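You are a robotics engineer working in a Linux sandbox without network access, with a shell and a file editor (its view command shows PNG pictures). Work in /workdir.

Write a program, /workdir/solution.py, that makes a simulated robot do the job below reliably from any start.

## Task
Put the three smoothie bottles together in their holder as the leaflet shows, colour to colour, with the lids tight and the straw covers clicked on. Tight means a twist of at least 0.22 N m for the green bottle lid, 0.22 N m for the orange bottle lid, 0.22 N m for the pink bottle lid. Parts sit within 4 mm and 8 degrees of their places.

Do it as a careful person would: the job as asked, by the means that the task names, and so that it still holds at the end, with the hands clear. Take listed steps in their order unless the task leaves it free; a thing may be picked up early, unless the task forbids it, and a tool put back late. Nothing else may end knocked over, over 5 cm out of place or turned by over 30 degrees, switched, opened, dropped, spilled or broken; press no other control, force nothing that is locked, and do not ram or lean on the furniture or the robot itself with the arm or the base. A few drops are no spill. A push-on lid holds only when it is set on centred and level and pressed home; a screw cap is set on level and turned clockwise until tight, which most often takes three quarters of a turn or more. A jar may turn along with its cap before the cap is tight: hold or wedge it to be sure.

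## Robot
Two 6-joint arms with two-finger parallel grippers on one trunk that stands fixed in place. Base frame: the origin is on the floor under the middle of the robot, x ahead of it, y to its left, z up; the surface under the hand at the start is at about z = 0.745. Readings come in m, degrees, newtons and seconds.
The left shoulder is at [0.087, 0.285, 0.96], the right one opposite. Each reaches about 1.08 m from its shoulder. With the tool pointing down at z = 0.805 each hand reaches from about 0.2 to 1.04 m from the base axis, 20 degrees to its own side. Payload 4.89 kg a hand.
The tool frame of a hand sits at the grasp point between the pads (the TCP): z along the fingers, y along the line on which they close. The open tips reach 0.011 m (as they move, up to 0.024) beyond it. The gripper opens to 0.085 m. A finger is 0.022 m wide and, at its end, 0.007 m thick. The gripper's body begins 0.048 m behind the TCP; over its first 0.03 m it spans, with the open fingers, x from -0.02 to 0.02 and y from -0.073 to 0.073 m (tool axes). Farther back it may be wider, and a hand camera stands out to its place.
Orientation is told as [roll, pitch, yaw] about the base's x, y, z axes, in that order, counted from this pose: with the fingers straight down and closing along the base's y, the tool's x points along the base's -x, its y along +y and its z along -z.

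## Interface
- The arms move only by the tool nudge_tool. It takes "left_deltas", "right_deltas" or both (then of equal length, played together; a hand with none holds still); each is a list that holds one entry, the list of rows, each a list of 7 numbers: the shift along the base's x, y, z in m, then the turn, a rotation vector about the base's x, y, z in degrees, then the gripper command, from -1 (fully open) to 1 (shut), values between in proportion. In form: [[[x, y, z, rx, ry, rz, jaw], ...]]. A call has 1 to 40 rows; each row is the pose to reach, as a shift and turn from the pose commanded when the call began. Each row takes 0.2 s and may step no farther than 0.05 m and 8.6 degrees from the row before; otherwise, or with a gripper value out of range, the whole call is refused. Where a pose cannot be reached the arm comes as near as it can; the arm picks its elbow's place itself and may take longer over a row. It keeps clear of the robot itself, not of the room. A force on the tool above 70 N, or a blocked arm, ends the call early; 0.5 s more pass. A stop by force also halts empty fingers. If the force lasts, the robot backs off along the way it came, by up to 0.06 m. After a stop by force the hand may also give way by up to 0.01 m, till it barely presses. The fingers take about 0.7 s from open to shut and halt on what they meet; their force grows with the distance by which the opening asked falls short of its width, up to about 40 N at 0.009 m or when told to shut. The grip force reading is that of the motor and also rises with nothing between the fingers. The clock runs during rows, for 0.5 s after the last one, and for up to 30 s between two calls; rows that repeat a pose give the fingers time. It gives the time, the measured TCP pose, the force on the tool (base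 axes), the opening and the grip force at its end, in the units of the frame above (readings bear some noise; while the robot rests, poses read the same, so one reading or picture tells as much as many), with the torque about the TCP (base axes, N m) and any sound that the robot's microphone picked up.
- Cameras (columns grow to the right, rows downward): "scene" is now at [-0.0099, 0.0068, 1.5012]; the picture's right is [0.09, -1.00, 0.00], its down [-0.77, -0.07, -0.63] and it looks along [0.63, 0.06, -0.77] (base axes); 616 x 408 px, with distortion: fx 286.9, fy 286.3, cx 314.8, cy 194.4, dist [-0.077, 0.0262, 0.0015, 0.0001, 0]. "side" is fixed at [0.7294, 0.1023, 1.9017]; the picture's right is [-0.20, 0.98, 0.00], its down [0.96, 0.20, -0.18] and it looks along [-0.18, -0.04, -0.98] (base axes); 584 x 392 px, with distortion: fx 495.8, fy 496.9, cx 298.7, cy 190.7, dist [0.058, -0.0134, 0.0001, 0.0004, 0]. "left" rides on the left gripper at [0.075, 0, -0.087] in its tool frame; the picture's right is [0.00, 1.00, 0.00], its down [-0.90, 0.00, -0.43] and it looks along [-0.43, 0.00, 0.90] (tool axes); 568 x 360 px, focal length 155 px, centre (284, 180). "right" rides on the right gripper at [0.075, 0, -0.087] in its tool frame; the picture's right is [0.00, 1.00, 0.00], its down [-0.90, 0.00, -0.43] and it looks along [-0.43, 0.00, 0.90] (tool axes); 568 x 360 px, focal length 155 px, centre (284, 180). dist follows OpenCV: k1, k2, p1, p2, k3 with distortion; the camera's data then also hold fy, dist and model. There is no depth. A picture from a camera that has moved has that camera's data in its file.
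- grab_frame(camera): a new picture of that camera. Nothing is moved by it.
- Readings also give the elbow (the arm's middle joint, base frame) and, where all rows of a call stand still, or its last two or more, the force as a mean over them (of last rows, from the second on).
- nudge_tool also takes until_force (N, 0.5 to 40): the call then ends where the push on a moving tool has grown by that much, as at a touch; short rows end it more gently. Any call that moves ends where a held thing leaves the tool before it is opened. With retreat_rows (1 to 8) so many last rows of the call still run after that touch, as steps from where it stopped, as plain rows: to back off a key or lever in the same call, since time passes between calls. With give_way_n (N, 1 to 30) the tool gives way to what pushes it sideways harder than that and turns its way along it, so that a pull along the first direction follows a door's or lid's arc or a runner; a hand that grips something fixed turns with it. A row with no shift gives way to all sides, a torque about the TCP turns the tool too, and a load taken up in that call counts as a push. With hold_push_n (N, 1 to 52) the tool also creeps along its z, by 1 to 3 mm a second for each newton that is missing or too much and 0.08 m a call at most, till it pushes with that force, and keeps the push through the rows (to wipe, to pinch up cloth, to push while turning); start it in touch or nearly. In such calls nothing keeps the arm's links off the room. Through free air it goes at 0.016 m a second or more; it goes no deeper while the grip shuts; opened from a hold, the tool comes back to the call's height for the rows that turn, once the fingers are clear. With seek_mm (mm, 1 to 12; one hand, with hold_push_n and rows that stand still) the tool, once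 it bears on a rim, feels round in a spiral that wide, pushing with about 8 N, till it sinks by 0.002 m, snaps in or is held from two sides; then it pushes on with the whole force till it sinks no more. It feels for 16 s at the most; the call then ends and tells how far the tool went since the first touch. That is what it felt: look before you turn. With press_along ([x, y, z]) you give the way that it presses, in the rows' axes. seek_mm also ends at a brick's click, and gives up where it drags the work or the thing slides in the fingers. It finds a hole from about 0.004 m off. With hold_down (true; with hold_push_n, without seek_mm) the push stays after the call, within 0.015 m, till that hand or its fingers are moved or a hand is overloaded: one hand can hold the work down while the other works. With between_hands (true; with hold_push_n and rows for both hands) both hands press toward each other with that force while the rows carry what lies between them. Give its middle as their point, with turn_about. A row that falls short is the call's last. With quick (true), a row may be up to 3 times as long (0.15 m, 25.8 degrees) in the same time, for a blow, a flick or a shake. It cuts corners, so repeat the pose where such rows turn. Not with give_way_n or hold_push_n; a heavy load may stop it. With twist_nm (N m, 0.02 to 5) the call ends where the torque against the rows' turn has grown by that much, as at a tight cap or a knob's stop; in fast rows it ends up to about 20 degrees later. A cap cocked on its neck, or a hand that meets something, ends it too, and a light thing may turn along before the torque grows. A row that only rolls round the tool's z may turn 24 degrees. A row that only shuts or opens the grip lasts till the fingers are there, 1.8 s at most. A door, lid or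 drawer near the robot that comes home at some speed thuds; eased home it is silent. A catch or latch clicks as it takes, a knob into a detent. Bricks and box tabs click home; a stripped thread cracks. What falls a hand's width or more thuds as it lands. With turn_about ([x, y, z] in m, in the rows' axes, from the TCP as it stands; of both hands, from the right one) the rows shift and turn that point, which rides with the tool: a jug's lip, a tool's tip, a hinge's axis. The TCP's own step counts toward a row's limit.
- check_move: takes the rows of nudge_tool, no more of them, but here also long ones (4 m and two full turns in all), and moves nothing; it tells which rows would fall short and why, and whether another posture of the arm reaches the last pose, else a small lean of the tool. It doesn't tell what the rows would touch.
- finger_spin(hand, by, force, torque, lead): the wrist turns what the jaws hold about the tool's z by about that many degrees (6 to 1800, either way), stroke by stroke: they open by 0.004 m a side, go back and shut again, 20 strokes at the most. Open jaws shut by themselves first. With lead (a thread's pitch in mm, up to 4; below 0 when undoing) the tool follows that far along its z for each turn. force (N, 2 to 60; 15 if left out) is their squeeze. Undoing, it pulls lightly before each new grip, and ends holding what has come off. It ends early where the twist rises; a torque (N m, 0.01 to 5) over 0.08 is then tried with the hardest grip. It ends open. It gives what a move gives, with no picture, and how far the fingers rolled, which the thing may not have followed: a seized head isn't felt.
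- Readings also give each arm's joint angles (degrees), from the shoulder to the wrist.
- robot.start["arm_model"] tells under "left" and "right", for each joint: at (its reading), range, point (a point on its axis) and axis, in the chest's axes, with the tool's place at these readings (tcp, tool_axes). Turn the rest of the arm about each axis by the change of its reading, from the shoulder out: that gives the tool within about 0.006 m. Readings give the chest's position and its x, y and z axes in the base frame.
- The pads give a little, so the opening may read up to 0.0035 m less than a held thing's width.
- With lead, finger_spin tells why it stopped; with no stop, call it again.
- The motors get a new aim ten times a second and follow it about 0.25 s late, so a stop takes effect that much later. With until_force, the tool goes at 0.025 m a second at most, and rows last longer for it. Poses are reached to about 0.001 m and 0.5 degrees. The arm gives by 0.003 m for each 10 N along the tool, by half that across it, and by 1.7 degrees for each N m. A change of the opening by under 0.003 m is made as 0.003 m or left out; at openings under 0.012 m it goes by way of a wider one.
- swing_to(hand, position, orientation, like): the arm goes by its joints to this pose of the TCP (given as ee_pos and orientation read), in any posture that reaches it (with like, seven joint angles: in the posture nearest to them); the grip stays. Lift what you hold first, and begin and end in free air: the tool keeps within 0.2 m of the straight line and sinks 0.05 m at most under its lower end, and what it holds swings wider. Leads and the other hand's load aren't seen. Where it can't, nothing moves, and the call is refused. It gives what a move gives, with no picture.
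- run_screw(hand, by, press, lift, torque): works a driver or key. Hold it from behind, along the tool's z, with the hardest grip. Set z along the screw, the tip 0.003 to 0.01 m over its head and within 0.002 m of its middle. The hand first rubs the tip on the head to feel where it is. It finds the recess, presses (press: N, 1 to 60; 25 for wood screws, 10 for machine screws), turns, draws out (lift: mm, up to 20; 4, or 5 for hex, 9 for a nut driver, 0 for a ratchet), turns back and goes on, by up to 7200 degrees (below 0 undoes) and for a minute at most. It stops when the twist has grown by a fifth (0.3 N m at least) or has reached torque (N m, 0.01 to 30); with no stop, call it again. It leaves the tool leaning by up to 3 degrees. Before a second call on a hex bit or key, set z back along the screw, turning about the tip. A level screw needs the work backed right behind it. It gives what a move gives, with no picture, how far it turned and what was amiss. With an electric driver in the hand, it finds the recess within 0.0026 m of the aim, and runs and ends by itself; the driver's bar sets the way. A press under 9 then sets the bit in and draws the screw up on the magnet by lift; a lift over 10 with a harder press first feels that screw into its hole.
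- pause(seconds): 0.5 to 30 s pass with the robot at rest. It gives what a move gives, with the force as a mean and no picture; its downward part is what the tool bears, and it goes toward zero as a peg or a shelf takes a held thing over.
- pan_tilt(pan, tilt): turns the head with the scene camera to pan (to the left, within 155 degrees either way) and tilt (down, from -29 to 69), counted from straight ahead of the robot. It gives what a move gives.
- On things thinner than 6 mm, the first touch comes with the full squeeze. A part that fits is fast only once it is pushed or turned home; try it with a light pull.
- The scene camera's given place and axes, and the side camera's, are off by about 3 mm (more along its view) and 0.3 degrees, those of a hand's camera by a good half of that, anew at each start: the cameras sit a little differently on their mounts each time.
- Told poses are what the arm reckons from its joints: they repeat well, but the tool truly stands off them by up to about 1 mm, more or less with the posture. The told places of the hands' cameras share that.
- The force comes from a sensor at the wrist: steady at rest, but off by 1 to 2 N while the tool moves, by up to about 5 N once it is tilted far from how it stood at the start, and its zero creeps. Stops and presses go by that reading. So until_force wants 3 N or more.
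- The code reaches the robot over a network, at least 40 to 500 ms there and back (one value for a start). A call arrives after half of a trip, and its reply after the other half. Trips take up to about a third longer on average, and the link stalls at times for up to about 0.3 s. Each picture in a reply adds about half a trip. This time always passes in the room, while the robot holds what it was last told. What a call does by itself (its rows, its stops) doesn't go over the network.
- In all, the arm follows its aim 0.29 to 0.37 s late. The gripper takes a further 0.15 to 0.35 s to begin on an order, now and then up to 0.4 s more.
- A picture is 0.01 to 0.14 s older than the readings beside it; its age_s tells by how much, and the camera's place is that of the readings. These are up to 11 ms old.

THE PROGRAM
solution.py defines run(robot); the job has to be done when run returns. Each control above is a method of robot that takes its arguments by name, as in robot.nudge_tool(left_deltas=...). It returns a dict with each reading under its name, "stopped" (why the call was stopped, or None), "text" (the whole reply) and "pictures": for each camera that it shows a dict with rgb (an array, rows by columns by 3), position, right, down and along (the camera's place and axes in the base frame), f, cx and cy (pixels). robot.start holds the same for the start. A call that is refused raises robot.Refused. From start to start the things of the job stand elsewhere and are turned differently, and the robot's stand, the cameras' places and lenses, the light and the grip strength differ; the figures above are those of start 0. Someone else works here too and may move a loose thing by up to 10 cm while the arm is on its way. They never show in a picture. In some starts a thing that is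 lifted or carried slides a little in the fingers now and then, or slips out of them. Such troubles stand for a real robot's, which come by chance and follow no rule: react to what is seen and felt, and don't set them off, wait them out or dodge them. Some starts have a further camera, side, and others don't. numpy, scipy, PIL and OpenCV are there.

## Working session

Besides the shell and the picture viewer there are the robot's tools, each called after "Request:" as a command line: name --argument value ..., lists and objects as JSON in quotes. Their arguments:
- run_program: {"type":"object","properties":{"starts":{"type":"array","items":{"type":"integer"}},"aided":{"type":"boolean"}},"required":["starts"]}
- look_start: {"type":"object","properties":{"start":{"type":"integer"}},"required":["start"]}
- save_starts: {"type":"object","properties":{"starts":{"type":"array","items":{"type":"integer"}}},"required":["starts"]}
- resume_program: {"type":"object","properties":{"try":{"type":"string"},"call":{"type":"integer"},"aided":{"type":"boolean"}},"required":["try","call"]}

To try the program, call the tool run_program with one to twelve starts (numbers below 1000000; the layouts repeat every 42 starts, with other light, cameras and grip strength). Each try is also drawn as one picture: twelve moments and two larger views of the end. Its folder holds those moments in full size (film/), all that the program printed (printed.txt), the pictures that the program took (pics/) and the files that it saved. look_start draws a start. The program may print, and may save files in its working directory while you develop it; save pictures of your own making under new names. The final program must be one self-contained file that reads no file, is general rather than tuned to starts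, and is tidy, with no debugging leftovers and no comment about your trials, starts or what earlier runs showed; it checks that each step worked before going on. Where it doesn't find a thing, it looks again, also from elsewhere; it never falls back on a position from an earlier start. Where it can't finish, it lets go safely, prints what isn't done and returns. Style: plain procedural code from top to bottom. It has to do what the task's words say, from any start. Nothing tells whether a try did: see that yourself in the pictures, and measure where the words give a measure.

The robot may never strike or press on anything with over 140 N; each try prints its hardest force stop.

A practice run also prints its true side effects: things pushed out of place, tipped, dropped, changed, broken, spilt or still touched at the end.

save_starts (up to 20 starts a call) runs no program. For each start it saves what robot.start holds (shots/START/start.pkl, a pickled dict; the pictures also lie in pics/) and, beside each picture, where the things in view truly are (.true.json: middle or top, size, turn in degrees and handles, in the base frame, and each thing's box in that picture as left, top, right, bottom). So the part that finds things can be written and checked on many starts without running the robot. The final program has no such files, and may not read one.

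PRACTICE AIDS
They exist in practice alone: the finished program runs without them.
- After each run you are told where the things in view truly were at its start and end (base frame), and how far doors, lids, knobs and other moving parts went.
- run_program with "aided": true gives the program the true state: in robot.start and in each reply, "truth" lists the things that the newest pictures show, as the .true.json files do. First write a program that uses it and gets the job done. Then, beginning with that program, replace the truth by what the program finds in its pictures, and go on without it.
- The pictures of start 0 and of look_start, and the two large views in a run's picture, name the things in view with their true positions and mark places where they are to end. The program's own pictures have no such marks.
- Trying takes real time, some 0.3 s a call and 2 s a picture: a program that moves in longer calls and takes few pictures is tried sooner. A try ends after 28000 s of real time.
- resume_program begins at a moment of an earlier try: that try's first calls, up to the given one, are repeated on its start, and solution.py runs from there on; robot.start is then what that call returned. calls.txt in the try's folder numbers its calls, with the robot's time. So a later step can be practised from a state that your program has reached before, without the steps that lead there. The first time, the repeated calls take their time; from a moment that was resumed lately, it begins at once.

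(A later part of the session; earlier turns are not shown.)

Request:
run_program --starts '[133,135,128,130,136,137,138,139,140,141,142,143]' --aided true

```text
start 133: the program ran to its end; ended at 1719 s after 798 calls; force stops 0; side effects: none; picture: runs/025_start133/film.png
truly, at the start (base frame, m): green smoothie bottle middle [0.694, -0.12, 0.819], turned 86.0 degrees; strainer insert middle [0.553, 0.428, 0.764], turned -7.0 degrees; steel straw middle [0.706, 0.075, 0.841], turned -90.0 degrees; orange smoothie bottle middle [0.853, 0.374, 0.772], turned 102.0 degrees; strainer insert middle [0.725, 0.253, 0.772], turned -27.0 degrees; steel straw middle [0.706, 0.02, 0.841], turned -90.0 degrees; pink smoothie bottle middle [0.616, 0.258, 0.819], turned 141.0 degrees; strainer insert middle [0.487, 0.34, 0.772], turned 83.0 degrees; steel straw middle [0.706, -0.035, 0.841], turned -90.0 degrees; green bottle lid middle [0.472, -0.303, 0.775], turned 142.0 degrees; green straw cover middle [0.586, -0.389, 0.758], turned 90.0 degrees; orange bottle lid middle [0.424, -0.152, 0.769], turned -92.0 degrees; orange straw cover middle [0.651, -0.046, 0.77], turned 48.0 degrees; pink bottle lid middle [0.611, -0.215, 0.775], turned -90.0 degrees; pink straw cover middle [0.752, -0.235, 0.77], turned -31.0 degrees; bottle holder middle [0.561, 0.02, 0.784], turned -90.0 degrees
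truly, at the end (base frame, m): green smoothie bottle middle [0.569, 0.111, 0.824], turned 84.0 degrees; strainer insert middle [0.564, -0.059, 0.879], turned -127.0 degrees; steel straw middle [0.569, 0.111, 0.85], turned 28.0 degrees; orange smoothie bottle middle [0.567, 0.026, 0.824], turned -95.0 degrees; strainer insert middle [0.569, 0.112, 0.879], turned 94.0 degrees; steel straw middle [0.567, 0.026, 0.85], turned -74.0 degrees; pink smoothie bottle middle [0.564, -0.059, 0.824], turned 86.0 degrees; strainer insert middle [0.567, 0.026, 0.879], turned -153.0 degrees; steel straw middle [0.564, -0.059, 0.85], turned 40.0 degrees; green bottle lid middle [0.569, 0.111, 0.893], turned -168.0 degrees; green straw cover middle [0.569, 0.111, 0.921], turned -40.0 degrees; orange bottle lid middle [0.567, 0.026, 0.893], turned -29.0 degrees; orange straw cover middle [0.567, 0.026, 0.921], turned 168.0 degrees; pink bottle lid middle [0.564, -0.059, 0.893], turned -30.0 degrees; pink straw cover middle [0.564, -0.059, 0.921], turned 140.0 degrees
Setback at 1039 s: the left arm was stopped on its way.
Setback at 1217 s: the right arm was stopped on its way.
Setback at 1615 s: the right arm was stopped on its way.
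fitted 15 setbacks 3  cpu 118

start 135: the program ran to its end; ended at 2159 s after 977 calls; force stops 0; side effects: none; picture: runs/025_start135/film.png
truly, at the start (base frame, m): green smoothie bottle middle [0.554, 0.088, 0.819], turned -116.0 degrees; strainer insert middle [0.579, 0.429, 0.76], turned -5.0 degrees; steel straw middle [0.606, 0.075, 0.841], turned -90.0 degrees; orange smoothie bottle middle [0.583, 0.255, 0.819], turned 123.0 degrees; strainer insert middle [0.329, 0.383, 0.765], turned -67.0 degrees; steel straw middle [0.606, 0.02, 0.841], turned -90.0 degrees; pink smoothie bottle middle [0.437, 0.487, 0.772], turned -176.0 degrees; strainer insert middle [0.695, 0.329, 0.764], turned -126.0 degrees; steel straw middle [0.606, -0.035, 0.841], turned -90.0 degrees; green bottle lid middle [0.409, -0.331, 0.775], turned 41.0 degrees; green straw cover middle [0.539, -0.335, 0.771], turned -105.0 degrees; orange bottle lid middle [0.325, -0.005, 0.769], turned 98.0 degrees; orange straw cover middle [0.643, -0.134, 0.771], turned 0.0 degrees; pink bottle lid middle [0.33, -0.159, 0.77], turned -65.0 degrees; pink straw cover middle [0.646, -0.246, 0.771], turned 160.0 degrees; bottle holder middle [0.461, 0.02, 0.784], turned -90.0 degrees
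truly, at the end (base frame, m): green smoothie bottle middle [0.445, 0.107, 0.824], turned 172.0 degrees; strainer insert middle [0.437, -0.063, 0.879], turned 113.0 degrees; steel straw middle [0.58, 0.015, 0.761], turned -1.0 degrees; orange smoothie bottle middle [0.44, 0.023, 0.824], turned 176.0 degrees; strainer insert middle [0.445, 0.107, 0.879], turned 67.0 degrees; steel straw middle [0.444, 0.107, 0.85], turned -141.0 degrees; pink smoothie bottle middle [0.436, -0.063, 0.824], turned -6.0 degrees; strainer insert middle [0.441, 0.023, 0.879], turned -84.0 degrees; steel straw middle [0.441, 0.023, 0.85], turned 31.0 degrees; green bottle lid middle [0.445, 0.107, 0.893], turned 140.0 degrees; green straw cover middle [0.445, 0.107, 0.921], turned -25.0 degrees; orange bottle lid middle [0.44, 0.023, 0.893], turned 106.0 degrees; orange straw cover middle [0.44, 0.023, 0.921], turned 172.0 degrees; pink bottle lid middle [0.436, -0.063, 0.893], turned -173.0 degrees; pink straw cover middle [0.646, -0.246, 0.771], turned 160.0 degrees
Setback at 595 s: the lid has slid in the fingers.
Setback at 1024 s: the left arm was stopped on its way.
Setback at 1118 s: the left arm was stopped on its way.
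Setback at 1270 s: there is no room to take the straw.
Setback at 1364 s: there is no room to take the straw.
Setback at 1403 s: there is no room to take the straw.
Setback at 1443 s: there is no room to take the straw.
Setback at 1558 s: there is no room to take the straw.
Setback at 1596 s: there is no room to take the straw.
Setback at 1634 s: there is no room to take the straw.
Setback at 1672 s: there is no room to take the straw.
Setback at 1710 s: there is no room to take the straw.
Setback at 1748 s: there is no room to take the straw.
Setback at 1786 s: there is no room to take the straw.
Setback at 1867 s: the right arm was stopped on its way.
Not done: the straw at the pink pocket.
Not done: the cover at the pink pocket.
fitted 13 setbacks 15  cpu 168

start 128: the program ran to its end; ended at 2702 s after 1369 calls; force stops 0; side effects: none; picture: runs/025_start128/film.png
truly, at the start (base frame, m): green smoothie bottle middle [0.644, -0.057, 0.819], turned -7.0 degrees; strainer insert middle [0.451, 0.217, 0.772], turned 75.0 degrees; steel straw middle [0.706, -0.025, 0.841], turned -90.0 degrees; orange smoothie bottle middle [0.708, 0.158, 0.819], turned 79.0 degrees; strainer insert middle [0.602, 0.331, 0.764], turned 141.0 degrees; steel straw middle [0.706, -0.08, 0.841], turned -90.0 degrees; pink smoothie bottle middle [0.849, 0.225, 0.772], turned 81.0 degrees; strainer insert middle [0.52, 0.248, 0.772], turned 94.0 degrees; steel straw middle [0.706, -0.135, 0.841], turned -90.0 degrees; green bottle lid middle [0.538, -0.324, 0.775], turned -122.0 degrees; green straw cover middle [0.746, -0.423, 0.77], turned -30.0 degrees; orange bottle lid middle [0.427, -0.25, 0.77], turned 67.0 degrees; orange straw cover middle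 [0.737, 0.019, 0.77], turned 104.0 degrees; pink bottle lid middle [0.649, -0.244, 0.775], turned 82.0 degrees; pink straw cover middle [0.803, -0.346, 0.758], turned -59.0 degrees; bottle holder middle [0.561, -0.08, 0.784], turned -90.0 degrees
truly, at the end (base frame, m): green smoothie bottle middle [0.546, 0.007, 0.824], turned 180.0 degrees; strainer insert middle [0.547, 0.007, 0.879], turned -46.0 degrees; steel straw middle [0.544, -0.077, 0.85], turned -6.0 degrees; orange smoothie bottle middle [0.546, -0.077, 0.824], turned 88.0 degrees; strainer insert middle [0.546, -0.078, 0.879], turned 10.0 degrees; steel straw middle [0.547, 0.008, 0.85], turned 148.0 degrees; pink smoothie bottle middle [0.546, -0.163, 0.824], turned -1.0 degrees; strainer insert middle [0.545, -0.163, 0.879], turned -150.0 degrees; steel straw middle [0.545, -0.165, 0.85], turned -98.0 degrees; green bottle lid middle [0.546, 0.007, 0.893], turned -68.0 degrees; green straw cover middle [0.546, 0.007, 0.921], turned -94.0 degrees; orange bottle lid middle [0.546, -0.077, 0.893], turned -15.0 degrees; orange straw cover middle [0.546, -0.077, 0.921], turned -147.0 degrees; pink bottle lid middle [0.546, -0.163, 0.893], turned 147.0 degrees; pink straw cover middle [0.546, -0.163, 0.921], turned 63.0 degrees
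Setback at 937 s: the right arm was stopped on its way.
Setback at 1134 s: the right arm was stopped on its way.
Setback at 1210 s: the straw is not where it was.
Setback at 1288 s: the straw is not where it was.
Setback at 1330 s: a straw is not to be found.
Setback at 1421 s: the straw is not where it was.
Setback at 1657 s: the cover has slid in the fingers.
Setback at 1947 s: the left arm was stopped on its way.
fitted 15 setbacks 8  cpu 230

start 130: the program ran to its end; ended at 1495 s after 767 calls; force stops 0; side effects: none; picture: runs/025_start130/film.png
truly, at the start (base frame, m): green smoothie bottle middle [0.557, 0.209, 0.819], turned 27.0 degrees; strainer insert middle [0.554, 0.49, 0.76], turned 106.0 degrees; steel straw middle [0.606, 0.125, 0.841], turned -90.0 degrees; orange smoothie bottle middle [0.481, 0.367, 0.819], turned 156.0 degrees; strainer insert middle [0.429, 0.488, 0.764], turned 141.0 degrees; steel straw middle [0.606, 0.07, 0.841], turned -90.0 degrees; pink smoothie bottle middle [0.626, 0.381, 0.819], turned -179.0 degrees; strainer insert middle [0.359, 0.366, 0.772], turned 116.0 degrees; steel straw middle [0.606, 0.015, 0.841], turned -90.0 degrees; green bottle lid middle [0.369, -0.213, 0.775], turned 167.0 degrees; green straw cover middle [0.583, -0.27, 0.77], turned 52.0 degrees; orange bottle lid middle [0.325, 0.059, 0.77], turned -59.0 degrees; orange straw cover middle [0.561, -0.05, 0.77], turned -13.0 degrees; pink bottle lid middle [0.324, -0.072, 0.769], turned -137.0 degrees; pink straw cover middle [0.648, -0.145, 0.77], turned -49.0 degrees; bottle holder middle [0.461, 0.07, 0.784], turned -90.0 degrees
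truly, at the end (base frame, m): green smoothie bottle middle [0.467, 0.157, 0.824], turned 175.0 degrees; strainer insert middle [0.46, -0.013, 0.879], turned -139.0 degrees; steel straw middle [0.459, -0.014, 0.85], turned 163.0 degrees; orange smoothie bottle middle [0.464, 0.072, 0.824], turned 174.0 degrees; strainer insert middle [0.464, 0.072, 0.879], turned 32.0 degrees; steel straw middle [0.467, 0.156, 0.85], turned 27.0 degrees; pink smoothie bottle middle [0.46, -0.014, 0.824], turned 177.0 degrees; strainer insert middle [0.467, 0.157, 0.879], turned -124.0 degrees; steel straw middle [0.463, 0.072, 0.85], turned 147.0 degrees; green bottle lid middle [0.467, 0.157, 0.893], turned 92.0 degrees; green straw cover middle [0.467, 0.157, 0.921], turned -122.0 degrees; orange bottle lid middle [0.464, 0.072, 0.893], turned -32.0 degrees; orange straw cover middle [0.464, 0.072, 0.921], turned 160.0 degrees; pink bottle lid middle [0.46, -0.014, 0.893], turned 147.0 degrees; pink straw cover middle [0.46, -0.014, 0.921], turned -132.0 degrees
Setback at 853 s: the left arm was stopped on its way.
Setback at 947 s: the left arm was stopped on its way.
Setback at 1284 s: the right arm was stopped on its way.
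fitted 15 setbacks 3  cpu 121

start 136: the program ran to its end; ended at 1764 s after 938 calls; force stops 0; side effects: none; picture: runs/025_start136/film.png
truly, at the start (base frame, m): green smoothie bottle middle [0.584, 0.155, 0.819], turned -68.0 degrees; strainer insert middle [0.364, 0.245, 0.772], turned -113.0 degrees; steel straw middle [0.556, 0.075, 0.841], turned -90.0 degrees; orange smoothie bottle middle [0.38, 0.39, 0.819], turned -49.0 degrees; strainer insert middle [0.56, 0.269, 0.772], turned -118.0 degrees; steel straw middle [0.556, 0.02, 0.841], turned -90.0 degrees; pink smoothie bottle middle [0.477, 0.367, 0.819], turned 74.0 degrees; strainer insert middle [0.302, 0.266, 0.772], turned 1.0 degrees; steel straw middle [0.556, -0.035, 0.841], turned -90.0 degrees; green bottle lid middle [0.421, -0.374, 0.771], turned 69.0 degrees; green straw cover middle [0.59, -0.293, 0.77], turned 111.0 degrees; orange bottle lid middle [0.285, -0.167, 0.772], turned 92.0 degrees; orange straw cover middle [0.49, -0.045, 0.77], turned -125.0 degrees; pink bottle lid middle [0.426, -0.214, 0.775], turned 89.0 degrees; pink straw cover middle [0.61, -0.235, 0.77], turned 123.0 degrees; bottle leaflet middle [0.756, 0.023, 0.878], turned -86.0 degrees
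truly, at the end (base frame, m): green smoothie bottle middle [0.418, 0.105, 0.824], turned 86.0 degrees; strainer insert middle [0.417, 0.105, 0.879], turned 0.0 degrees; steel straw middle [0.419, 0.104, 0.85], turned 145.0 degrees; orange smoothie bottle middle [0.414, 0.021, 0.824], turned -3.0 degrees; strainer insert middle [0.411, -0.063, 0.879], turned -1.0 degrees; steel straw middle [0.416, 0.021, 0.85], turned 47.0 degrees; pink smoothie bottle middle [0.411, -0.064, 0.824], turned -5.0 degrees; strainer insert middle [0.415, 0.021, 0.879], turned 128.0 degrees; steel straw middle [0.413, -0.064, 0.85], turned 47.0 degrees; green bottle lid middle [0.418, 0.105, 0.893], turned 171.0 degrees; green straw cover middle [0.418, 0.105, 0.921], turned -82.0 degrees; orange bottle lid middle [0.414, 0.021, 0.893], turned -21.0 degrees; orange straw cover middle [0.414, 0.021, 0.921], turned 146.0 degrees; pink bottle lid middle [0.411, -0.064, 0.893], turned 5.0 degrees; pink straw cover middle [0.411, -0.064, 0.921], turned 146.0 degrees; green towel middle [0.711, -0.518, 0.766], its own corners [[0.751, -0.607, 0.746], [0.676, -0.605, 0.749], [0.621, -0.576, 0.748], [0.749, -0.442, 0.747]], 21% lying open
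Setback at 241 s: the strainer has moved.
Setback at 253 s: the strainer is not where it was.
Setback at 876 s: the left arm was stopped on its way.
Setback at 1008 s: the right arm was stopped on its way.
Setback at 1136 s: the left arm fell short of a pose.
Setback at 1214 s: the right arm was stopped on its way.
Setback at 1259 s: a cover is not to be found.
Setback at 1306 s: a cover is not to be found.
Setback at 1638 s: the cover has moved.
fitted 15 setbacks 9  cpu 138

start 137: the program ran to its end; ended at 1385 s after 698 calls; force stops 0; side effects: none; picture: runs/025_start137/film.png
truly, at the start (base frame, m): green smoothie bottle middle [0.577, 0.083, 0.819], turned 153.0 degrees; strainer insert middle [0.498, 0.201, 0.772], turned -30.0 degrees; steel straw middle [0.606, 0.025, 0.841], turned -90.0 degrees; orange smoothie bottle middle [0.481, 0.329, 0.819], turned -114.0 degrees; strainer insert middle [0.325, 0.208, 0.76], turned -53.0 degrees; steel straw middle [0.606, -0.03, 0.841], turned -90.0 degrees; pink smoothie bottle middle [0.619, 0.19, 0.819], turned 143.0 degrees; strainer insert middle [0.358, 0.341, 0.772], turned 109.0 degrees; steel straw middle [0.606, -0.085, 0.841], turned -90.0 degrees; green bottle lid middle [0.457, -0.452, 0.763], turned -13.0 degrees; green straw cover middle [0.551, -0.367, 0.771], turned 109.0 degrees; orange bottle lid middle [0.326, -0.301, 0.77], turned 155.0 degrees; orange straw cover middle [0.53, -0.084, 0.771], turned 82.0 degrees; pink bottle lid middle [0.352, -0.099, 0.775], turned -79.0 degrees; pink straw cover middle [0.662, -0.27, 0.77], turned 121.0 degrees; green towel middle [0.761, -0.568, 0.766], its own corners [[0.801, -0.657, 0.746], [0.726, -0.655, 0.749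], [0.671, -0.626, 0.748], [0.799, -0.492, 0.747]], 21% lying open
truly, at the end (base frame, m): green smoothie bottle middle [0.466, 0.055, 0.824], turned -96.0 degrees; strainer insert middle [0.466, 0.055, 0.879], turned 83.0 degrees; steel straw middle [0.467, 0.055, 0.85], turned 28.0 degrees; orange smoothie bottle middle [0.464, -0.03, 0.824], turned -95.0 degrees; strainer insert middle [0.463, -0.03, 0.879], turned 63.0 degrees; steel straw middle [0.464, -0.027, 0.85], turned 158.0 degrees; pink smoothie bottle middle [0.46, -0.115, 0.824], turned 86.0 degrees; strainer insert middle [0.46, -0.115, 0.879], turned -135.0 degrees; steel straw middle [0.461, -0.115, 0.85], turned 148.0 degrees; green bottle lid middle [0.466, 0.055, 0.893], turned -100.0 degrees; green straw cover middle [0.466, 0.055, 0.921], turned 100.0 degrees; orange bottle lid middle [0.464, -0.03, 0.893], turned 71.0 degrees; orange straw cover middle [0.464, -0.03, 0.921], turned 54.0 degrees; pink bottle lid middle [0.46, -0.115, 0.893], turned 179.0 degrees; pink straw cover middle [0.46, -0.115, 0.921], turned -92.0 degrees
Setback at 255 s: the strainer has moved.
Setback at 268 s: the strainer is not where it was.
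Setback at 853 s: the right arm was stopped on its way.
Setback at 934 s: the right arm was stopped on its way.
Setback at 1112 s: the right arm was stopped on its way.
Setback at 1321 s: the cover has slid in the fingers.
fitted 15 setbacks 6  cpu 94

start 138: the program ran to its end; ended at 1770 s after 930 calls; force stops 0; side effects: none; picture: runs/025_start138/film.png
truly, at the start (base frame, m): green smoothie bottle middle [0.676, 0.171, 0.819], turned -58.0 degrees; strainer insert middle [0.372, 0.25, 0.76], turned -32.0 degrees; steel straw middle [0.656, 0.075, 0.841], turned -90.0 degrees; orange smoothie bottle middle [0.449, 0.265, 0.819], turned 3.0 degrees; strainer insert middle [0.646, 0.332, 0.772], turned 86.0 degrees; steel straw middle [0.656, 0.02, 0.841], turned -90.0 degrees; pink smoothie bottle middle [0.715, 0.501, 0.772], turned -8.0 degrees; strainer insert middle [0.466, 0.356, 0.772], turned -23.0 degrees; steel straw middle [0.656, -0.035, 0.841], turned -90.0 degrees; green bottle lid middle [0.541, -0.34, 0.775], turned 137.0 degrees; green straw cover middle [0.625, -0.338, 0.77], turned -178.0 degrees; orange bottle lid middle [0.378, -0.271, 0.77], turned 15.0 degrees; orange straw cover middle [0.423, -0.136, 0.77], turned -18.0 degrees; pink bottle lid middle [0.587, -0.196, 0.775], turned 63.0 degrees; pink straw cover middle [0.717, -0.291, 0.77], turned 54.0 degrees; bottle holder middle [0.511, 0.02, 0.784], turned -90.0 degrees
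truly, at the end (base frame, m): green smoothie bottle middle [0.495, 0.107, 0.824], turned 82.0 degrees; strainer insert middle [0.496, 0.107, 0.879], turned -168.0 degrees; steel straw middle [0.497, 0.107, 0.85], turned 29.0 degrees; orange smoothie bottle middle [0.49, 0.022, 0.824], turned 86.0 degrees; strainer insert middle [0.485, -0.062, 0.879], turned -153.0 degrees; steel straw middle [0.486, -0.063, 0.85], turned -111.0 degrees; pink smoothie bottle middle [0.485, -0.063, 0.824], turned 176.0 degrees; strainer insert middle [0.49, 0.022, 0.879], turned 95.0 degrees; steel straw middle [0.49, 0.022, 0.85], turned 150.0 degrees; green bottle lid middle [0.495, 0.107, 0.893], turned 81.0 degrees; green straw cover middle [0.495, 0.107, 0.921], turned -72.0 degrees; orange bottle lid middle [0.49, 0.022, 0.893], turned 79.0 degrees; orange straw cover middle [0.49, 0.022, 0.921], turned 144.0 degrees; pink bottle lid middle [0.485, -0.063, 0.893], turned 127.0 degrees; pink straw cover middle [0.485, -0.063, 0.921], turned 155.0 degrees
Setback at 154 s: the left hand was stopped while it rose.
Setback at 763 s: the left arm was stopped on its way.
Setback at 836 s: the left arm was stopped on its way.
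Setback at 1038 s: the fingers did not get the straw.
Setback at 1073 s: the fingers did not get the straw.
Setback at 1163 s: the straw has moved.
Setback at 1390 s: the right arm was stopped on its way.
fitted 15 setbacks 7  cpu 174

start 139: the program ran to its end; ended at 2402 s after 1186 calls; force stops 0; side effects: none; picture: runs/025_start139/film.png
truly, at the start (base frame, m): green smoothie bottle middle [0.523, -0.117, 0.819], turned 161.0 degrees; strainer insert middle [0.755, 0.224, 0.772], turned -30.0 degrees; steel straw middle [0.756, 0.025, 0.841], turned -90.0 degrees; orange smoothie bottle middle [0.627, 0.229, 0.819], turned 107.0 degrees; strainer insert middle [0.833, 0.264, 0.765], turned -16.0 degrees; steel straw middle [0.756, -0.03, 0.841], turned -90.0 degrees; pink smoothie bottle middle [0.656, 0.38, 0.807], turned 1.0 degrees; strainer insert middle [0.627, 0.306, 0.772], turned -150.0 degrees; steel straw middle [0.756, -0.085, 0.841], turned -90.0 degrees; green bottle lid middle [0.725, -0.404, 0.775], turned -44.0 degrees; green straw cover middle [0.701, -0.317, 0.771], turned -180.0 degrees; orange bottle lid middle [0.478, -0.276, 0.77], turned -36.0 degrees; orange straw cover middle [0.706, -0.021, 0.771], turned -62.0 degrees; pink bottle lid middle [0.661, -0.265, 0.775], turned -90.0 degrees; pink straw cover middle [0.81, -0.322, 0.77], turned 152.0 degrees; bottle holder middle [0.611, -0.03, 0.784], turned -90.0 degrees
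truly, at the end (base frame, m): green smoothie bottle middle [0.611, 0.056, 0.824], turned -90.0 degrees; strainer insert middle [0.611, 0.056, 0.879], turned -43.0 degrees; steel straw middle [0.613, 0.056, 0.85], turned 40.0 degrees; orange smoothie bottle middle [0.611, -0.029, 0.824], turned 178.0 degrees; strainer insert middle [0.611, -0.029, 0.879], turned 101.0 degrees; steel straw middle [0.677, 0.026, 0.761], turned 166.0 degrees; pink smoothie bottle middle [0.611, -0.114, 0.824], turned -2.0 degrees; strainer insert middle [0.612, -0.115, 0.879], turned -23.0 degrees; steel straw middle [0.613, -0.113, 0.85], turned -105.0 degrees; green bottle lid middle [0.611, 0.056, 0.893], turned 41.0 degrees; green straw cover middle [0.611, 0.056, 0.921], turned 179.0 degrees; orange bottle lid middle [0.611, -0.029, 0.893], turned -119.0 degrees; orange straw cover middle [0.71, -0.02, 0.771], turned 130.0 degrees; pink bottle lid middle [0.611, -0.114, 0.893], turned -19.0 degrees; pink straw cover middle [0.611, -0.114, 0.921], turned 157.0 degrees
Setback at 251 s: the strainer has slid in the fingers.
Setback at 506 s: the right arm was stopped on its way.
Setback at 952 s: the right arm was stopped on its way.
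Setback at 1046 s: the right arm was stopped on its way.
Setback at 1182 s: there is no room to take the straw.
Setback at 1275 s: there is no room to take the straw.
Setback at 1368 s: there is no room to take the straw.
Setback at 1459 s: there is no room to take the straw.
Setback at 1554 s: there is no room to take the straw.
Setback at 1645 s: there is no room to take the straw.
Setback at 1736 s: there is no room to take the straw.
Setback at 1818 s: the fingers did not get the straw.
Setback at 1886 s: the right arm fell short of a pose.
Setback at 2107 s: the straw does not go in.
Setback at 2138 s: the straw is not where it was.
Setback at 2165 s: the fingers did not get the straw.
Setback at 2240 s: the right arm was stopped on its way.
Not done: the straw at the orange pocket.
Not done: the cover at the orange pocket.
fitted 13 setbacks 17  cpu 205

start 140: the program ran to its end; ended at 1843 s after 820 calls; force stops 0; side effects: none; picture: runs/025_start140/film.png
truly, at the start (base frame, m): green smoothie bottle middle [0.621, 0.11, 0.819], turned -168.0 degrees; strainer insert middle [0.651, 0.318, 0.772], turned -98.0 degrees; steel straw middle [0.656, 0.025, 0.841], turned -90.0 degrees; orange smoothie bottle middle [0.432, 0.218, 0.819], turned 2.0 degrees; strainer insert middle [0.564, 0.275, 0.772], turned 177.0 degrees; steel straw middle [0.656, -0.03, 0.841], turned -90.0 degrees; pink smoothie bottle middle [0.816, 0.329, 0.772], turned 105.0 degrees; strainer insert middle [0.403, 0.329, 0.772], turned 47.0 degrees; steel straw middle [0.656, -0.085, 0.841], turned -90.0 degrees; green bottle lid middle [0.537, -0.429, 0.77], turned 15.0 degrees; green straw cover middle [0.632, -0.355, 0.77], turned 127.0 degrees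; orange bottle lid middle [0.372, -0.245, 0.769], turned -59.0 degrees; orange straw cover middle [0.704, -0.141, 0.77], turned -130.0 degrees; pink bottle lid middle [0.566, -0.248, 0.775], turned 11.0 degrees; pink straw cover middle [0.753, -0.303, 0.758], turned -160.0 degrees; bottle holder middle [0.511, -0.03, 0.784], turned -90.0 degrees
truly, at the end (base frame, m): green smoothie bottle middle [0.518, 0.056, 0.824], turned -3.0 degrees; steel straw middle [0.519, 0.055, 0.85], turned 35.0 degrees; orange smoothie bottle middle [0.513, -0.028, 0.824], turned 89.0 degrees; strainer insert middle [0.518, 0.057, 0.879], turned -56.0 degrees; steel straw middle [0.513, -0.03, 0.85], turned -157.0 degrees; pink smoothie bottle middle [0.508, -0.112, 0.824], turned -2.0 degrees; strainer insert middle [0.513, -0.029, 0.879], turned 163.0 degrees; steel straw middle [0.509, -0.113, 0.85], turned 151.0 degrees; green bottle lid middle [0.518, 0.056, 0.893], turned 129.0 degrees; green straw cover middle [0.518, 0.056, 0.921], turned 172.0 degrees; orange bottle lid middle [0.513, -0.028, 0.893], turned 40.0 degrees; orange straw cover middle [0.513, -0.028, 0.921], turned -27.0 degrees; pink bottle lid middle [0.508, -0.112, 0.893], turned 75.0 degrees; pink straw cover middle [0.508, -0.112, 0.921], turned 128.0 degrees
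Setback at 1033 s: the right arm was stopped on its way.
Setback at 1134 s: the right arm was stopped on its way.
Setback at 1341 s: the right arm fell short of a pose.
Setback at 1426 s: the right arm was stopped on its way.
Setback at 1671 s: the cover has slid in the fingers.
fitted 15 setbacks 5  cpu 121

start 141: the program ran to its end; ended at 1954 s after 1082 calls; force stops 0; side effects: none; picture: runs/025_start141/film.png
truly, at the start (base frame, m): green smoothie bottle middle [0.602, 0.064, 0.819], turned 58.0 degrees; strainer insert middle [0.677, 0.289, 0.772], turned -15.0 degrees; steel straw middle [0.656, 0.075, 0.841], turned -90.0 degrees; orange smoothie bottle middle [0.553, 0.245, 0.819], turned -89.0 degrees; strainer insert middle [0.447, 0.427, 0.76], turned 18.0 degrees; steel straw middle [0.656, 0.02, 0.841], turned -90.0 degrees; pink smoothie bottle middle [0.564, 0.341, 0.819], turned 26.0 degrees; strainer insert middle [0.376, 0.348, 0.76], turned 37.0 degrees; steel straw middle [0.656, -0.035, 0.841], turned -90.0 degrees; green bottle lid middle [0.557, -0.344, 0.775], turned -148.0 degrees; green straw cover middle [0.404, -0.279, 0.77], turned 103.0 degrees; orange bottle lid middle [0.377, -0.193, 0.77], turned 85.0 degrees; orange straw cover middle [0.634, -0.086, 0.771], turned -76.0 degrees; pink bottle lid middle [0.398, -0.034, 0.775], turned 165.0 degrees; pink straw cover middle [0.683, -0.206, 0.771], turned 147.0 degrees; bottle holder middle [0.511, 0.02, 0.784], turned -90.0 degrees
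truly, at the end (base frame, m): green smoothie bottle middle [0.492, 0.108, 0.824], turned 84.0 degrees; strainer insert middle [0.491, 0.108, 0.879], turned 133.0 degrees; steel straw middle [0.491, 0.107, 0.85], turned 24.0 degrees; orange smoothie bottle middle [0.489, 0.023, 0.824], turned -95.0 degrees; strainer insert middle [0.487, -0.062, 0.879], turned 144.0 degrees; steel straw middle [0.49, 0.023, 0.85], turned 148.0 degrees; pink smoothie bottle middle [0.486, -0.062, 0.824], turned -6.0 degrees; strainer insert middle [0.489, 0.023, 0.879], turned 149.0 degrees; steel straw middle [0.487, -0.062, 0.85], turned -107.0 degrees; green bottle lid middle [0.492, 0.108, 0.893], turned -105.0 degrees; green straw cover middle [0.492, 0.108, 0.921], turned -30.0 degrees; orange bottle lid middle [0.489, 0.023, 0.893], turned -27.0 degrees; orange straw cover middle [0.489, 0.023, 0.921], turned 112.0 degrees; pink bottle lid middle [0.486, -0.062, 0.893], turned -28.0 degrees; pink straw cover middle [0.486, -0.062, 0.921], turned 141.0 degrees
Setback at 279 s: the left arm was stopped on its way.
Setback at 780 s: the left arm was stopped on its way.
Setback at 897 s: the right arm was stopped on its way.
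Setback at 974 s: the right arm was stopped on its way.
Setback at 1062 s: the left hand was stopped while it rose.
Setback at 1189 s: the left arm was stopped on its way.
Setback at 1268 s: the left hand was stopped while it rose.
Setback at 1417 s: the right arm was stopped on its way.
Setback at 1492 s: the right arm was stopped on its way.
Setback at 1676 s: the right arm was stopped on its way.
fitted 15 setbacks 10  cpu 190

start 142: the program ran to its end; ended at 1897 s after 979 calls; force stops 0; side effects: none; picture: runs/025_start142/film.png
truly, at the start (base frame, m): green smoothie bottle middle [0.562, 0.163, 0.819], turned -144.0 degrees; strainer insert middle [0.645, 0.376, 0.772], turned 4.0 degrees; steel straw middle [0.606, 0.075, 0.841], turned -90.0 degrees; orange smoothie bottle middle [0.556, 0.278, 0.819], turned -80.0 degrees; strainer insert middle [0.556, 0.424, 0.76], turned -112.0 degrees; steel straw middle [0.606, 0.02, 0.841], turned -90.0 degrees; pink smoothie bottle middle [0.437, 0.477, 0.772], turned -176.0 degrees; strainer insert middle [0.482, 0.301, 0.772], turned -110.0 degrees; steel straw middle [0.606, -0.035, 0.841], turned -90.0 degrees; green bottle lid middle [0.527, -0.334, 0.775], turned -3.0 degrees; green straw cover middle [0.599, -0.38, 0.763], turned -121.0 degrees; orange bottle lid middle [0.332, -0.11, 0.771], turned 120.0 degrees; orange straw cover middle [0.548, -0.13, 0.771], turned -74.0 degrees; pink bottle lid middle [0.442, -0.208, 0.775], turned 76.0 degrees; pink straw cover middle [0.651, -0.205, 0.77], turned 50.0 degrees; bottle leaflet middle [0.812, 0.114, 0.878], turned -91.0 degrees
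truly, at the end (base frame, m): green smoothie bottle middle [0.468, 0.107, 0.824], turned -5.0 degrees; strainer insert middle [0.465, 0.022, 0.879], turned 124.0 degrees; steel straw middle [0.468, 0.107, 0.85], turned 149.0 degrees; orange smoothie bottle middle [0.465, 0.022, 0.824], turned -2.0 degrees; strainer insert middle [0.461, -0.064, 0.879], turned 5.0 degrees; steel straw middle [0.458, -0.064, 0.85], turned 158.0 degrees; pink smoothie bottle middle [0.461, -0.064, 0.824], turned -1.0 degrees; strainer insert middle [0.468, 0.107, 0.879], turned 12.0 degrees; steel straw middle [0.464, 0.022, 0.85], turned 120.0 degrees; green bottle lid middle [0.468, 0.107, 0.893], turned -71.0 degrees; green straw cover middle [0.468, 0.107, 0.921], turned -179.0 degrees; orange bottle lid middle [0.465, 0.022, 0.893], turned 42.0 degrees; orange straw cover middle [0.465, 0.022, 0.921], turned -158.0 degrees; pink bottle lid middle [0.461, -0.064, 0.893], turned -9.0 degrees; pink straw cover middle [0.461, -0.064, 0.921], turned 141.0 degrees
Setback at 250 s: the bottle has slid in the fingers.
Setback at 943 s: the left arm was stopped on its way.
Setback at 1037 s: the right arm was stopped on its way.
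Setback at 1131 s: the left arm has no free way.
Setback at 1156 s: the straw is not where it was.
Setback at 1455 s: there is no room to take the cover.
Setback at 1472 s: the right hand was stopped while it rose.
Setback at 1632 s: the right arm was stopped on its way.
Setback at 1699 s: the cover has moved.
Setback at 1728 s: the right arm was stopped on its way.
fitted 15 setbacks 10  cpu 153

start 143: the program ran to its end; ended at 2040 s after 1042 calls; force stops 0; side effects: none; picture: runs/025_start143/film.png
truly, at the start (base frame, m): green smoothie bottle middle [0.513, 0.17, 0.819], turned 98.0 degrees; strainer insert middle [0.462, 0.398, 0.772], turned -142.0 degrees; steel straw middle [0.556, 0.075, 0.841], turned -90.0 degrees; orange smoothie bottle middle [0.405, 0.306, 0.819], turned 67.0 degrees; strainer insert middle [0.554, 0.277, 0.772], turned 13.0 degrees; steel straw middle [0.556, 0.02, 0.841], turned -90.0 degrees; pink smoothie bottle middle [0.716, 0.264, 0.772], turned -107.0 degrees; strainer insert middle [0.278, 0.361, 0.766], turned -33.0 degrees; steel straw middle [0.556, -0.035, 0.841], turned -90.0 degrees; green bottle lid middle [0.571, -0.352, 0.775], turned 73.0 degrees; green straw cover middle [0.4, -0.348, 0.77], turned 36.0 degrees; orange bottle lid middle [0.298, -0.111, 0.775], turned 98.0 degrees; orange straw cover middle [0.315, -0.033, 0.77], turned 12.0 degrees; pink bottle lid middle [0.461, -0.215, 0.775], turned -90.0 degrees; pink straw cover middle [0.65, -0.25, 0.759], turned -56.0 degrees; bottle holder middle [0.411, 0.02, 0.784], turned -90.0 degrees
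truly, at the end (base frame, m): green smoothie bottle middle [0.418, 0.087, 0.824], turned -90.0 degrees; strainer insert middle [0.417, -0.083, 0.879], turned -19.0 degrees; steel straw middle [0.42, -0.085, 0.85], turned -160.0 degrees; orange smoothie bottle middle [0.418, 0.002, 0.824], turned 180.0 degrees; strainer insert middle [0.417, 0.087, 0.879], turned 116.0 degrees; steel straw middle [0.419, 0.086, 0.85], turned 35.0 degrees; pink smoothie bottle middle [0.417, -0.083, 0.824], turned 0.0 degrees; strainer insert middle [0.418, 0.003, 0.879], turned -155.0 degrees; steel straw middle [0.418, 0.001, 0.85], turned 147.0 degrees; green bottle lid middle [0.418, 0.087, 0.893], turned 12.0 degrees; green straw cover middle [0.418, 0.087, 0.921], turned 64.0 degrees; orange bottle lid middle [0.418, 0.002, 0.893], turned 166.0 degrees; orange straw cover middle [0.418, 0.002, 0.921], turned -170.0 degrees; pink bottle lid middle [0.417, -0.083, 0.893], turned -11.0 degrees; pink straw cover middle [0.417, -0.083, 0.921], turned 66.0 degrees; green towel middle [0.711, -0.518, 0.766], its own corners [[0.751, -0.607, 0.746], [0.676, -0.605, 0.749], [0.621, -0.576, 0.748], [0.749, -0.442, 0.747]], 21% lying open
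Setback at 270 s: the bottle does not go in.
Setback at 353 s: the bottle has moved.
Setback at 370 s: the bottle is not where it was.
Setback at 1015 s: the left arm was stopped on its way.
Setback at 1112 s: the left arm was stopped on its way.
Setback at 1451 s: the straw does not go in.
Setback at 1594 s: the right arm was stopped on its way.
Setback at 1675 s: the right arm was stopped on its way.
fitted 15 setbacks 8  cpu 137
```

```bash
cd /workdir; for s in 133 135 128 130 136 137 138 139 140 141 142 143; do echo "== $s"; grep -A5 -E "> pull_holder" runs/025_start$s/log.txt | grep -v "^--" | cut -c1-130 | head -5; grep -B1 "> pull_holder" runs/025_start$s/log.txt | grep FORCED; done; echo; awk '$2>=235 && $2<=375' runs/025_start143/log.txt | grep -v "text \['stopped in row" | cut -c1-150 | head -50
```

```text
== 133
== 135
 663 1443.1 > pull_holder
 666 1453.3 before grasp lid [-1.3 -1.6  0. ] 0.6 lean 0 0.068
 669 1460.3 gripped lid 0.0519 27.4 [0.5, -0.7, 0.3]
 673 1468.0 > advance straw pink
 690 1493.8 holder [6.2 0.4 0. ] -3.0 0.39
== 128
 699 1420.9 > pull_holder
 701 1427.2 before grasp lid [-1.4 -0.9  0. ] 0.48 lean 0 0.068
 704 1433.7 gripped lid 0.052 26.5 [0.8, -0.8, 1.2]
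 708 1441.1 > advance straw pink
 726 1469.0 holder [14.7  1.5  0. ] -0.0 0.4
== 130
== 136
 588 1114.3 > pull_holder
 591 1122.3 before grasp lid [0.4 1.  0. ] 0.5 lean 0 0.068
 594 1128.4 gripped lid 0.0513 27.3 [-1.2, -0.4, 1.1]
 598 1135.7 SETBACK pull_holder the left arm fell short of a pose | None
 598 1135.7 > advance cover green
 588 1114.3 FORCED PULL cover
== 137
== 138
 657 1276.3 > pull_holder
 660 1284.0 before grasp lid [-1.4 -4.1  0. ] 0.45 lean 0 0.068
 663 1289.8 gripped lid 0.0516 23.9 [-3.8, 0.1, -0.3]
 667 1296.7 > advance cover green
 684 1320.2 holder [6.8 0.1 0. ] -3.8 0.37
 657 1276.3 FORCED PULL cover
== 139
 901 1869.3 > pull_holder
 903 1872.9 before grasp lid [1.8 0.5 0. ] 0.46 lean 0 0.068
 906 1878.8 gripped lid 0.0513 23.1 [0.5, 0.4, 0.2]
 910 1885.9 SETBACK pull_holder the right arm fell short of a pose | None
 910 1885.9 > advance straw orange
== 140
 586 1321.6 > pull_holder
 588 1324.7 before grasp lid [ 1.3 -0.7  0. ] 0.46 lean 0 0.068
 591 1332.4 gripped lid 0.052 39.2 [0.4, -1.0, 3.0]
 595 1340.9 SETBACK pull_holder the right arm fell short of a pose | None
 595 1340.9 > advance cover green
 586 1321.6 FORCED PULL cover
== 141
 106  208.1 > pull_holder
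 108  209.9 before grasp bottle [ 0.4 -0.5  0. ] 0.32 lean 0 0.06
 111  216.2 gripped bottle 0.0429 23.5 [-1.0, 0.4, 3.0]
 115  222.9 > advance strainer green
 132  246.6 holder [6.3 0.6 0. ] -0.9 0.28
 106  208.1 FORCED PULL strainer
== 142
== 143
 360  692.2 > pull_holder
 360  692.2 > advance lid green
 369  713.2 studied lid green right 4 [ 0.5705 -0.3527  0.775 ] 0 0.78 dz 0.6
 371  715.7 before grasp lid [0.5 0.1 0. ] 0.77 lean 0 0.068
 374  722.4 gripped lid 0.0515 39.7 [-0.3, -0.4, 0.1]
 360  692.2 FORCED PULL lid

 120  237.0 lowered bottle (4.5, 0) True 49.5 [0.0, -0.2, 0.4]
 125  245.1 lowered bottle (-4.5, 0) True 22.1 [-0.7, 0.1, -1.3]
 130  251.6 lowered bottle (0, 2.8) True 49.2 [-2.3, -0.3, 1.0]
 135  258.0 lowered bottle (0, -2.8) True 49.0 [0.9, -0.3, 0.7]
 140  264.3 lowered bottle (6.5, 0) True 49.7 [0.2, -0.6, 0.6]
 143  268.3 lowered bottle (-6.5, 0) True 48.6 [-0.3, 1.1, 1.0]
 144  269.6 SETBACK advance bottle orange the bottle does not go in | None
 144  269.6 > advance bottle orange
 147  279.6 set down 7.3
 158  299.9 studied bottle orange left 4 [0.3918 0.3014 0.819 ] 0 0.45 dz 0.5
 160  304.4 before grasp bottle [0.4 0.  0. ] 0.55 lean 0 0.07
 163  311.6 gripped bottle 0.0543 39.1 [0.1, 0.0, 0.9]
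 167  318.1 in hand bottle 0.2 0.8 0.47
 167  318.1 holder [-0.3 -0.4  0. ] -0.3 0.36
 167  318.1 aim bottle [0.41   0.0198 0.807 ] 0.91 [ 0.4 -0.8  0. ] 1.6
 169  319.9 in hand bottle 0.1 0.9 0.47
 171  326.4 lowered bottle (0, 0) True 0.3 [-0.4, 0.0, 0.5]
 175  331.2 at seat neck 1 [ 0.6 -0.4  0. ] 0.0 0.59
 175  331.2 > advance bottle pink
 183  347.8 studied bottle pink left 4 [0.7157 0.2646 0.7733] 91 0.49 dz -0.5
 185  352.8 before grasp bottle [3.8 6.3 0. ] 0.02 lean 2 0.07
 185  352.8 SETBACK advance bottle pink the bottle has moved | None
 185  352.8 > advance bottle pink
 194  370.5 studied bottle pink left 4 [0.7198 0.2637 0.7781] 86 0.15 dz -7.2
 194  370.5 found bottle pink [0.766 0.284 0.772] 90 0.49 candidates
 194  370.5 SETBACK advance bottle pink the bottle is not where it was | None
 194  370.5 > advance bottle pink
```

```bash
cd /workdir && ls && wc -l src/*.py
```

```text
base0.py
build.py
col.py
ds.py
ed.py
lg.py
mkresume.py
mont.py
pics
rect.py
runs
shots
solution.py
solution_015.py
solution_018.py
solution_022.py
src
src_011
src_012
src_015
src_017
src_018
src_022
start0
sv.py
t1.py
t10.py
t11.py
t12.py
t13.py
t14.py
t15.py
t16.py
t17.py
t18.py
t19.py
t2.py
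t20.py
t21.py
t22.py
t23.py
t24.py
t25.py
t26.py
t27.py
t28.py
t29.py
t3.py
t30.py
t31.py
t32.py
t33.py
t34.py
t35.py
t36.py
t37.py
t38.py
t39.py
t4.py
t40.py
t41.py
t42.py
t43.py
t44.py
t45.py
t46.py
t47.py
t48.py
t49.py
t5.py
t50.py
t51.py
t52.py
t53.py
t6.py
t6d.py
t7.py
t8.py
t9.py
t_ik.py
tab.py
v
   158 src/a_head.py
   300 src/b_arm.py
   376 src/c_sight.py
   270 src/d_look.py
    70 src/dev_collect.py
    31 src/dev_log.py
     8 src/dev_pull.py
    22 src/dev_reach.py
    16 src/dev_release.py
     8 src/dev_resume.py
    21 src/dev_straws.py
     1 src/dev_x.py
   767 src/e_work.py
  2048 total
```

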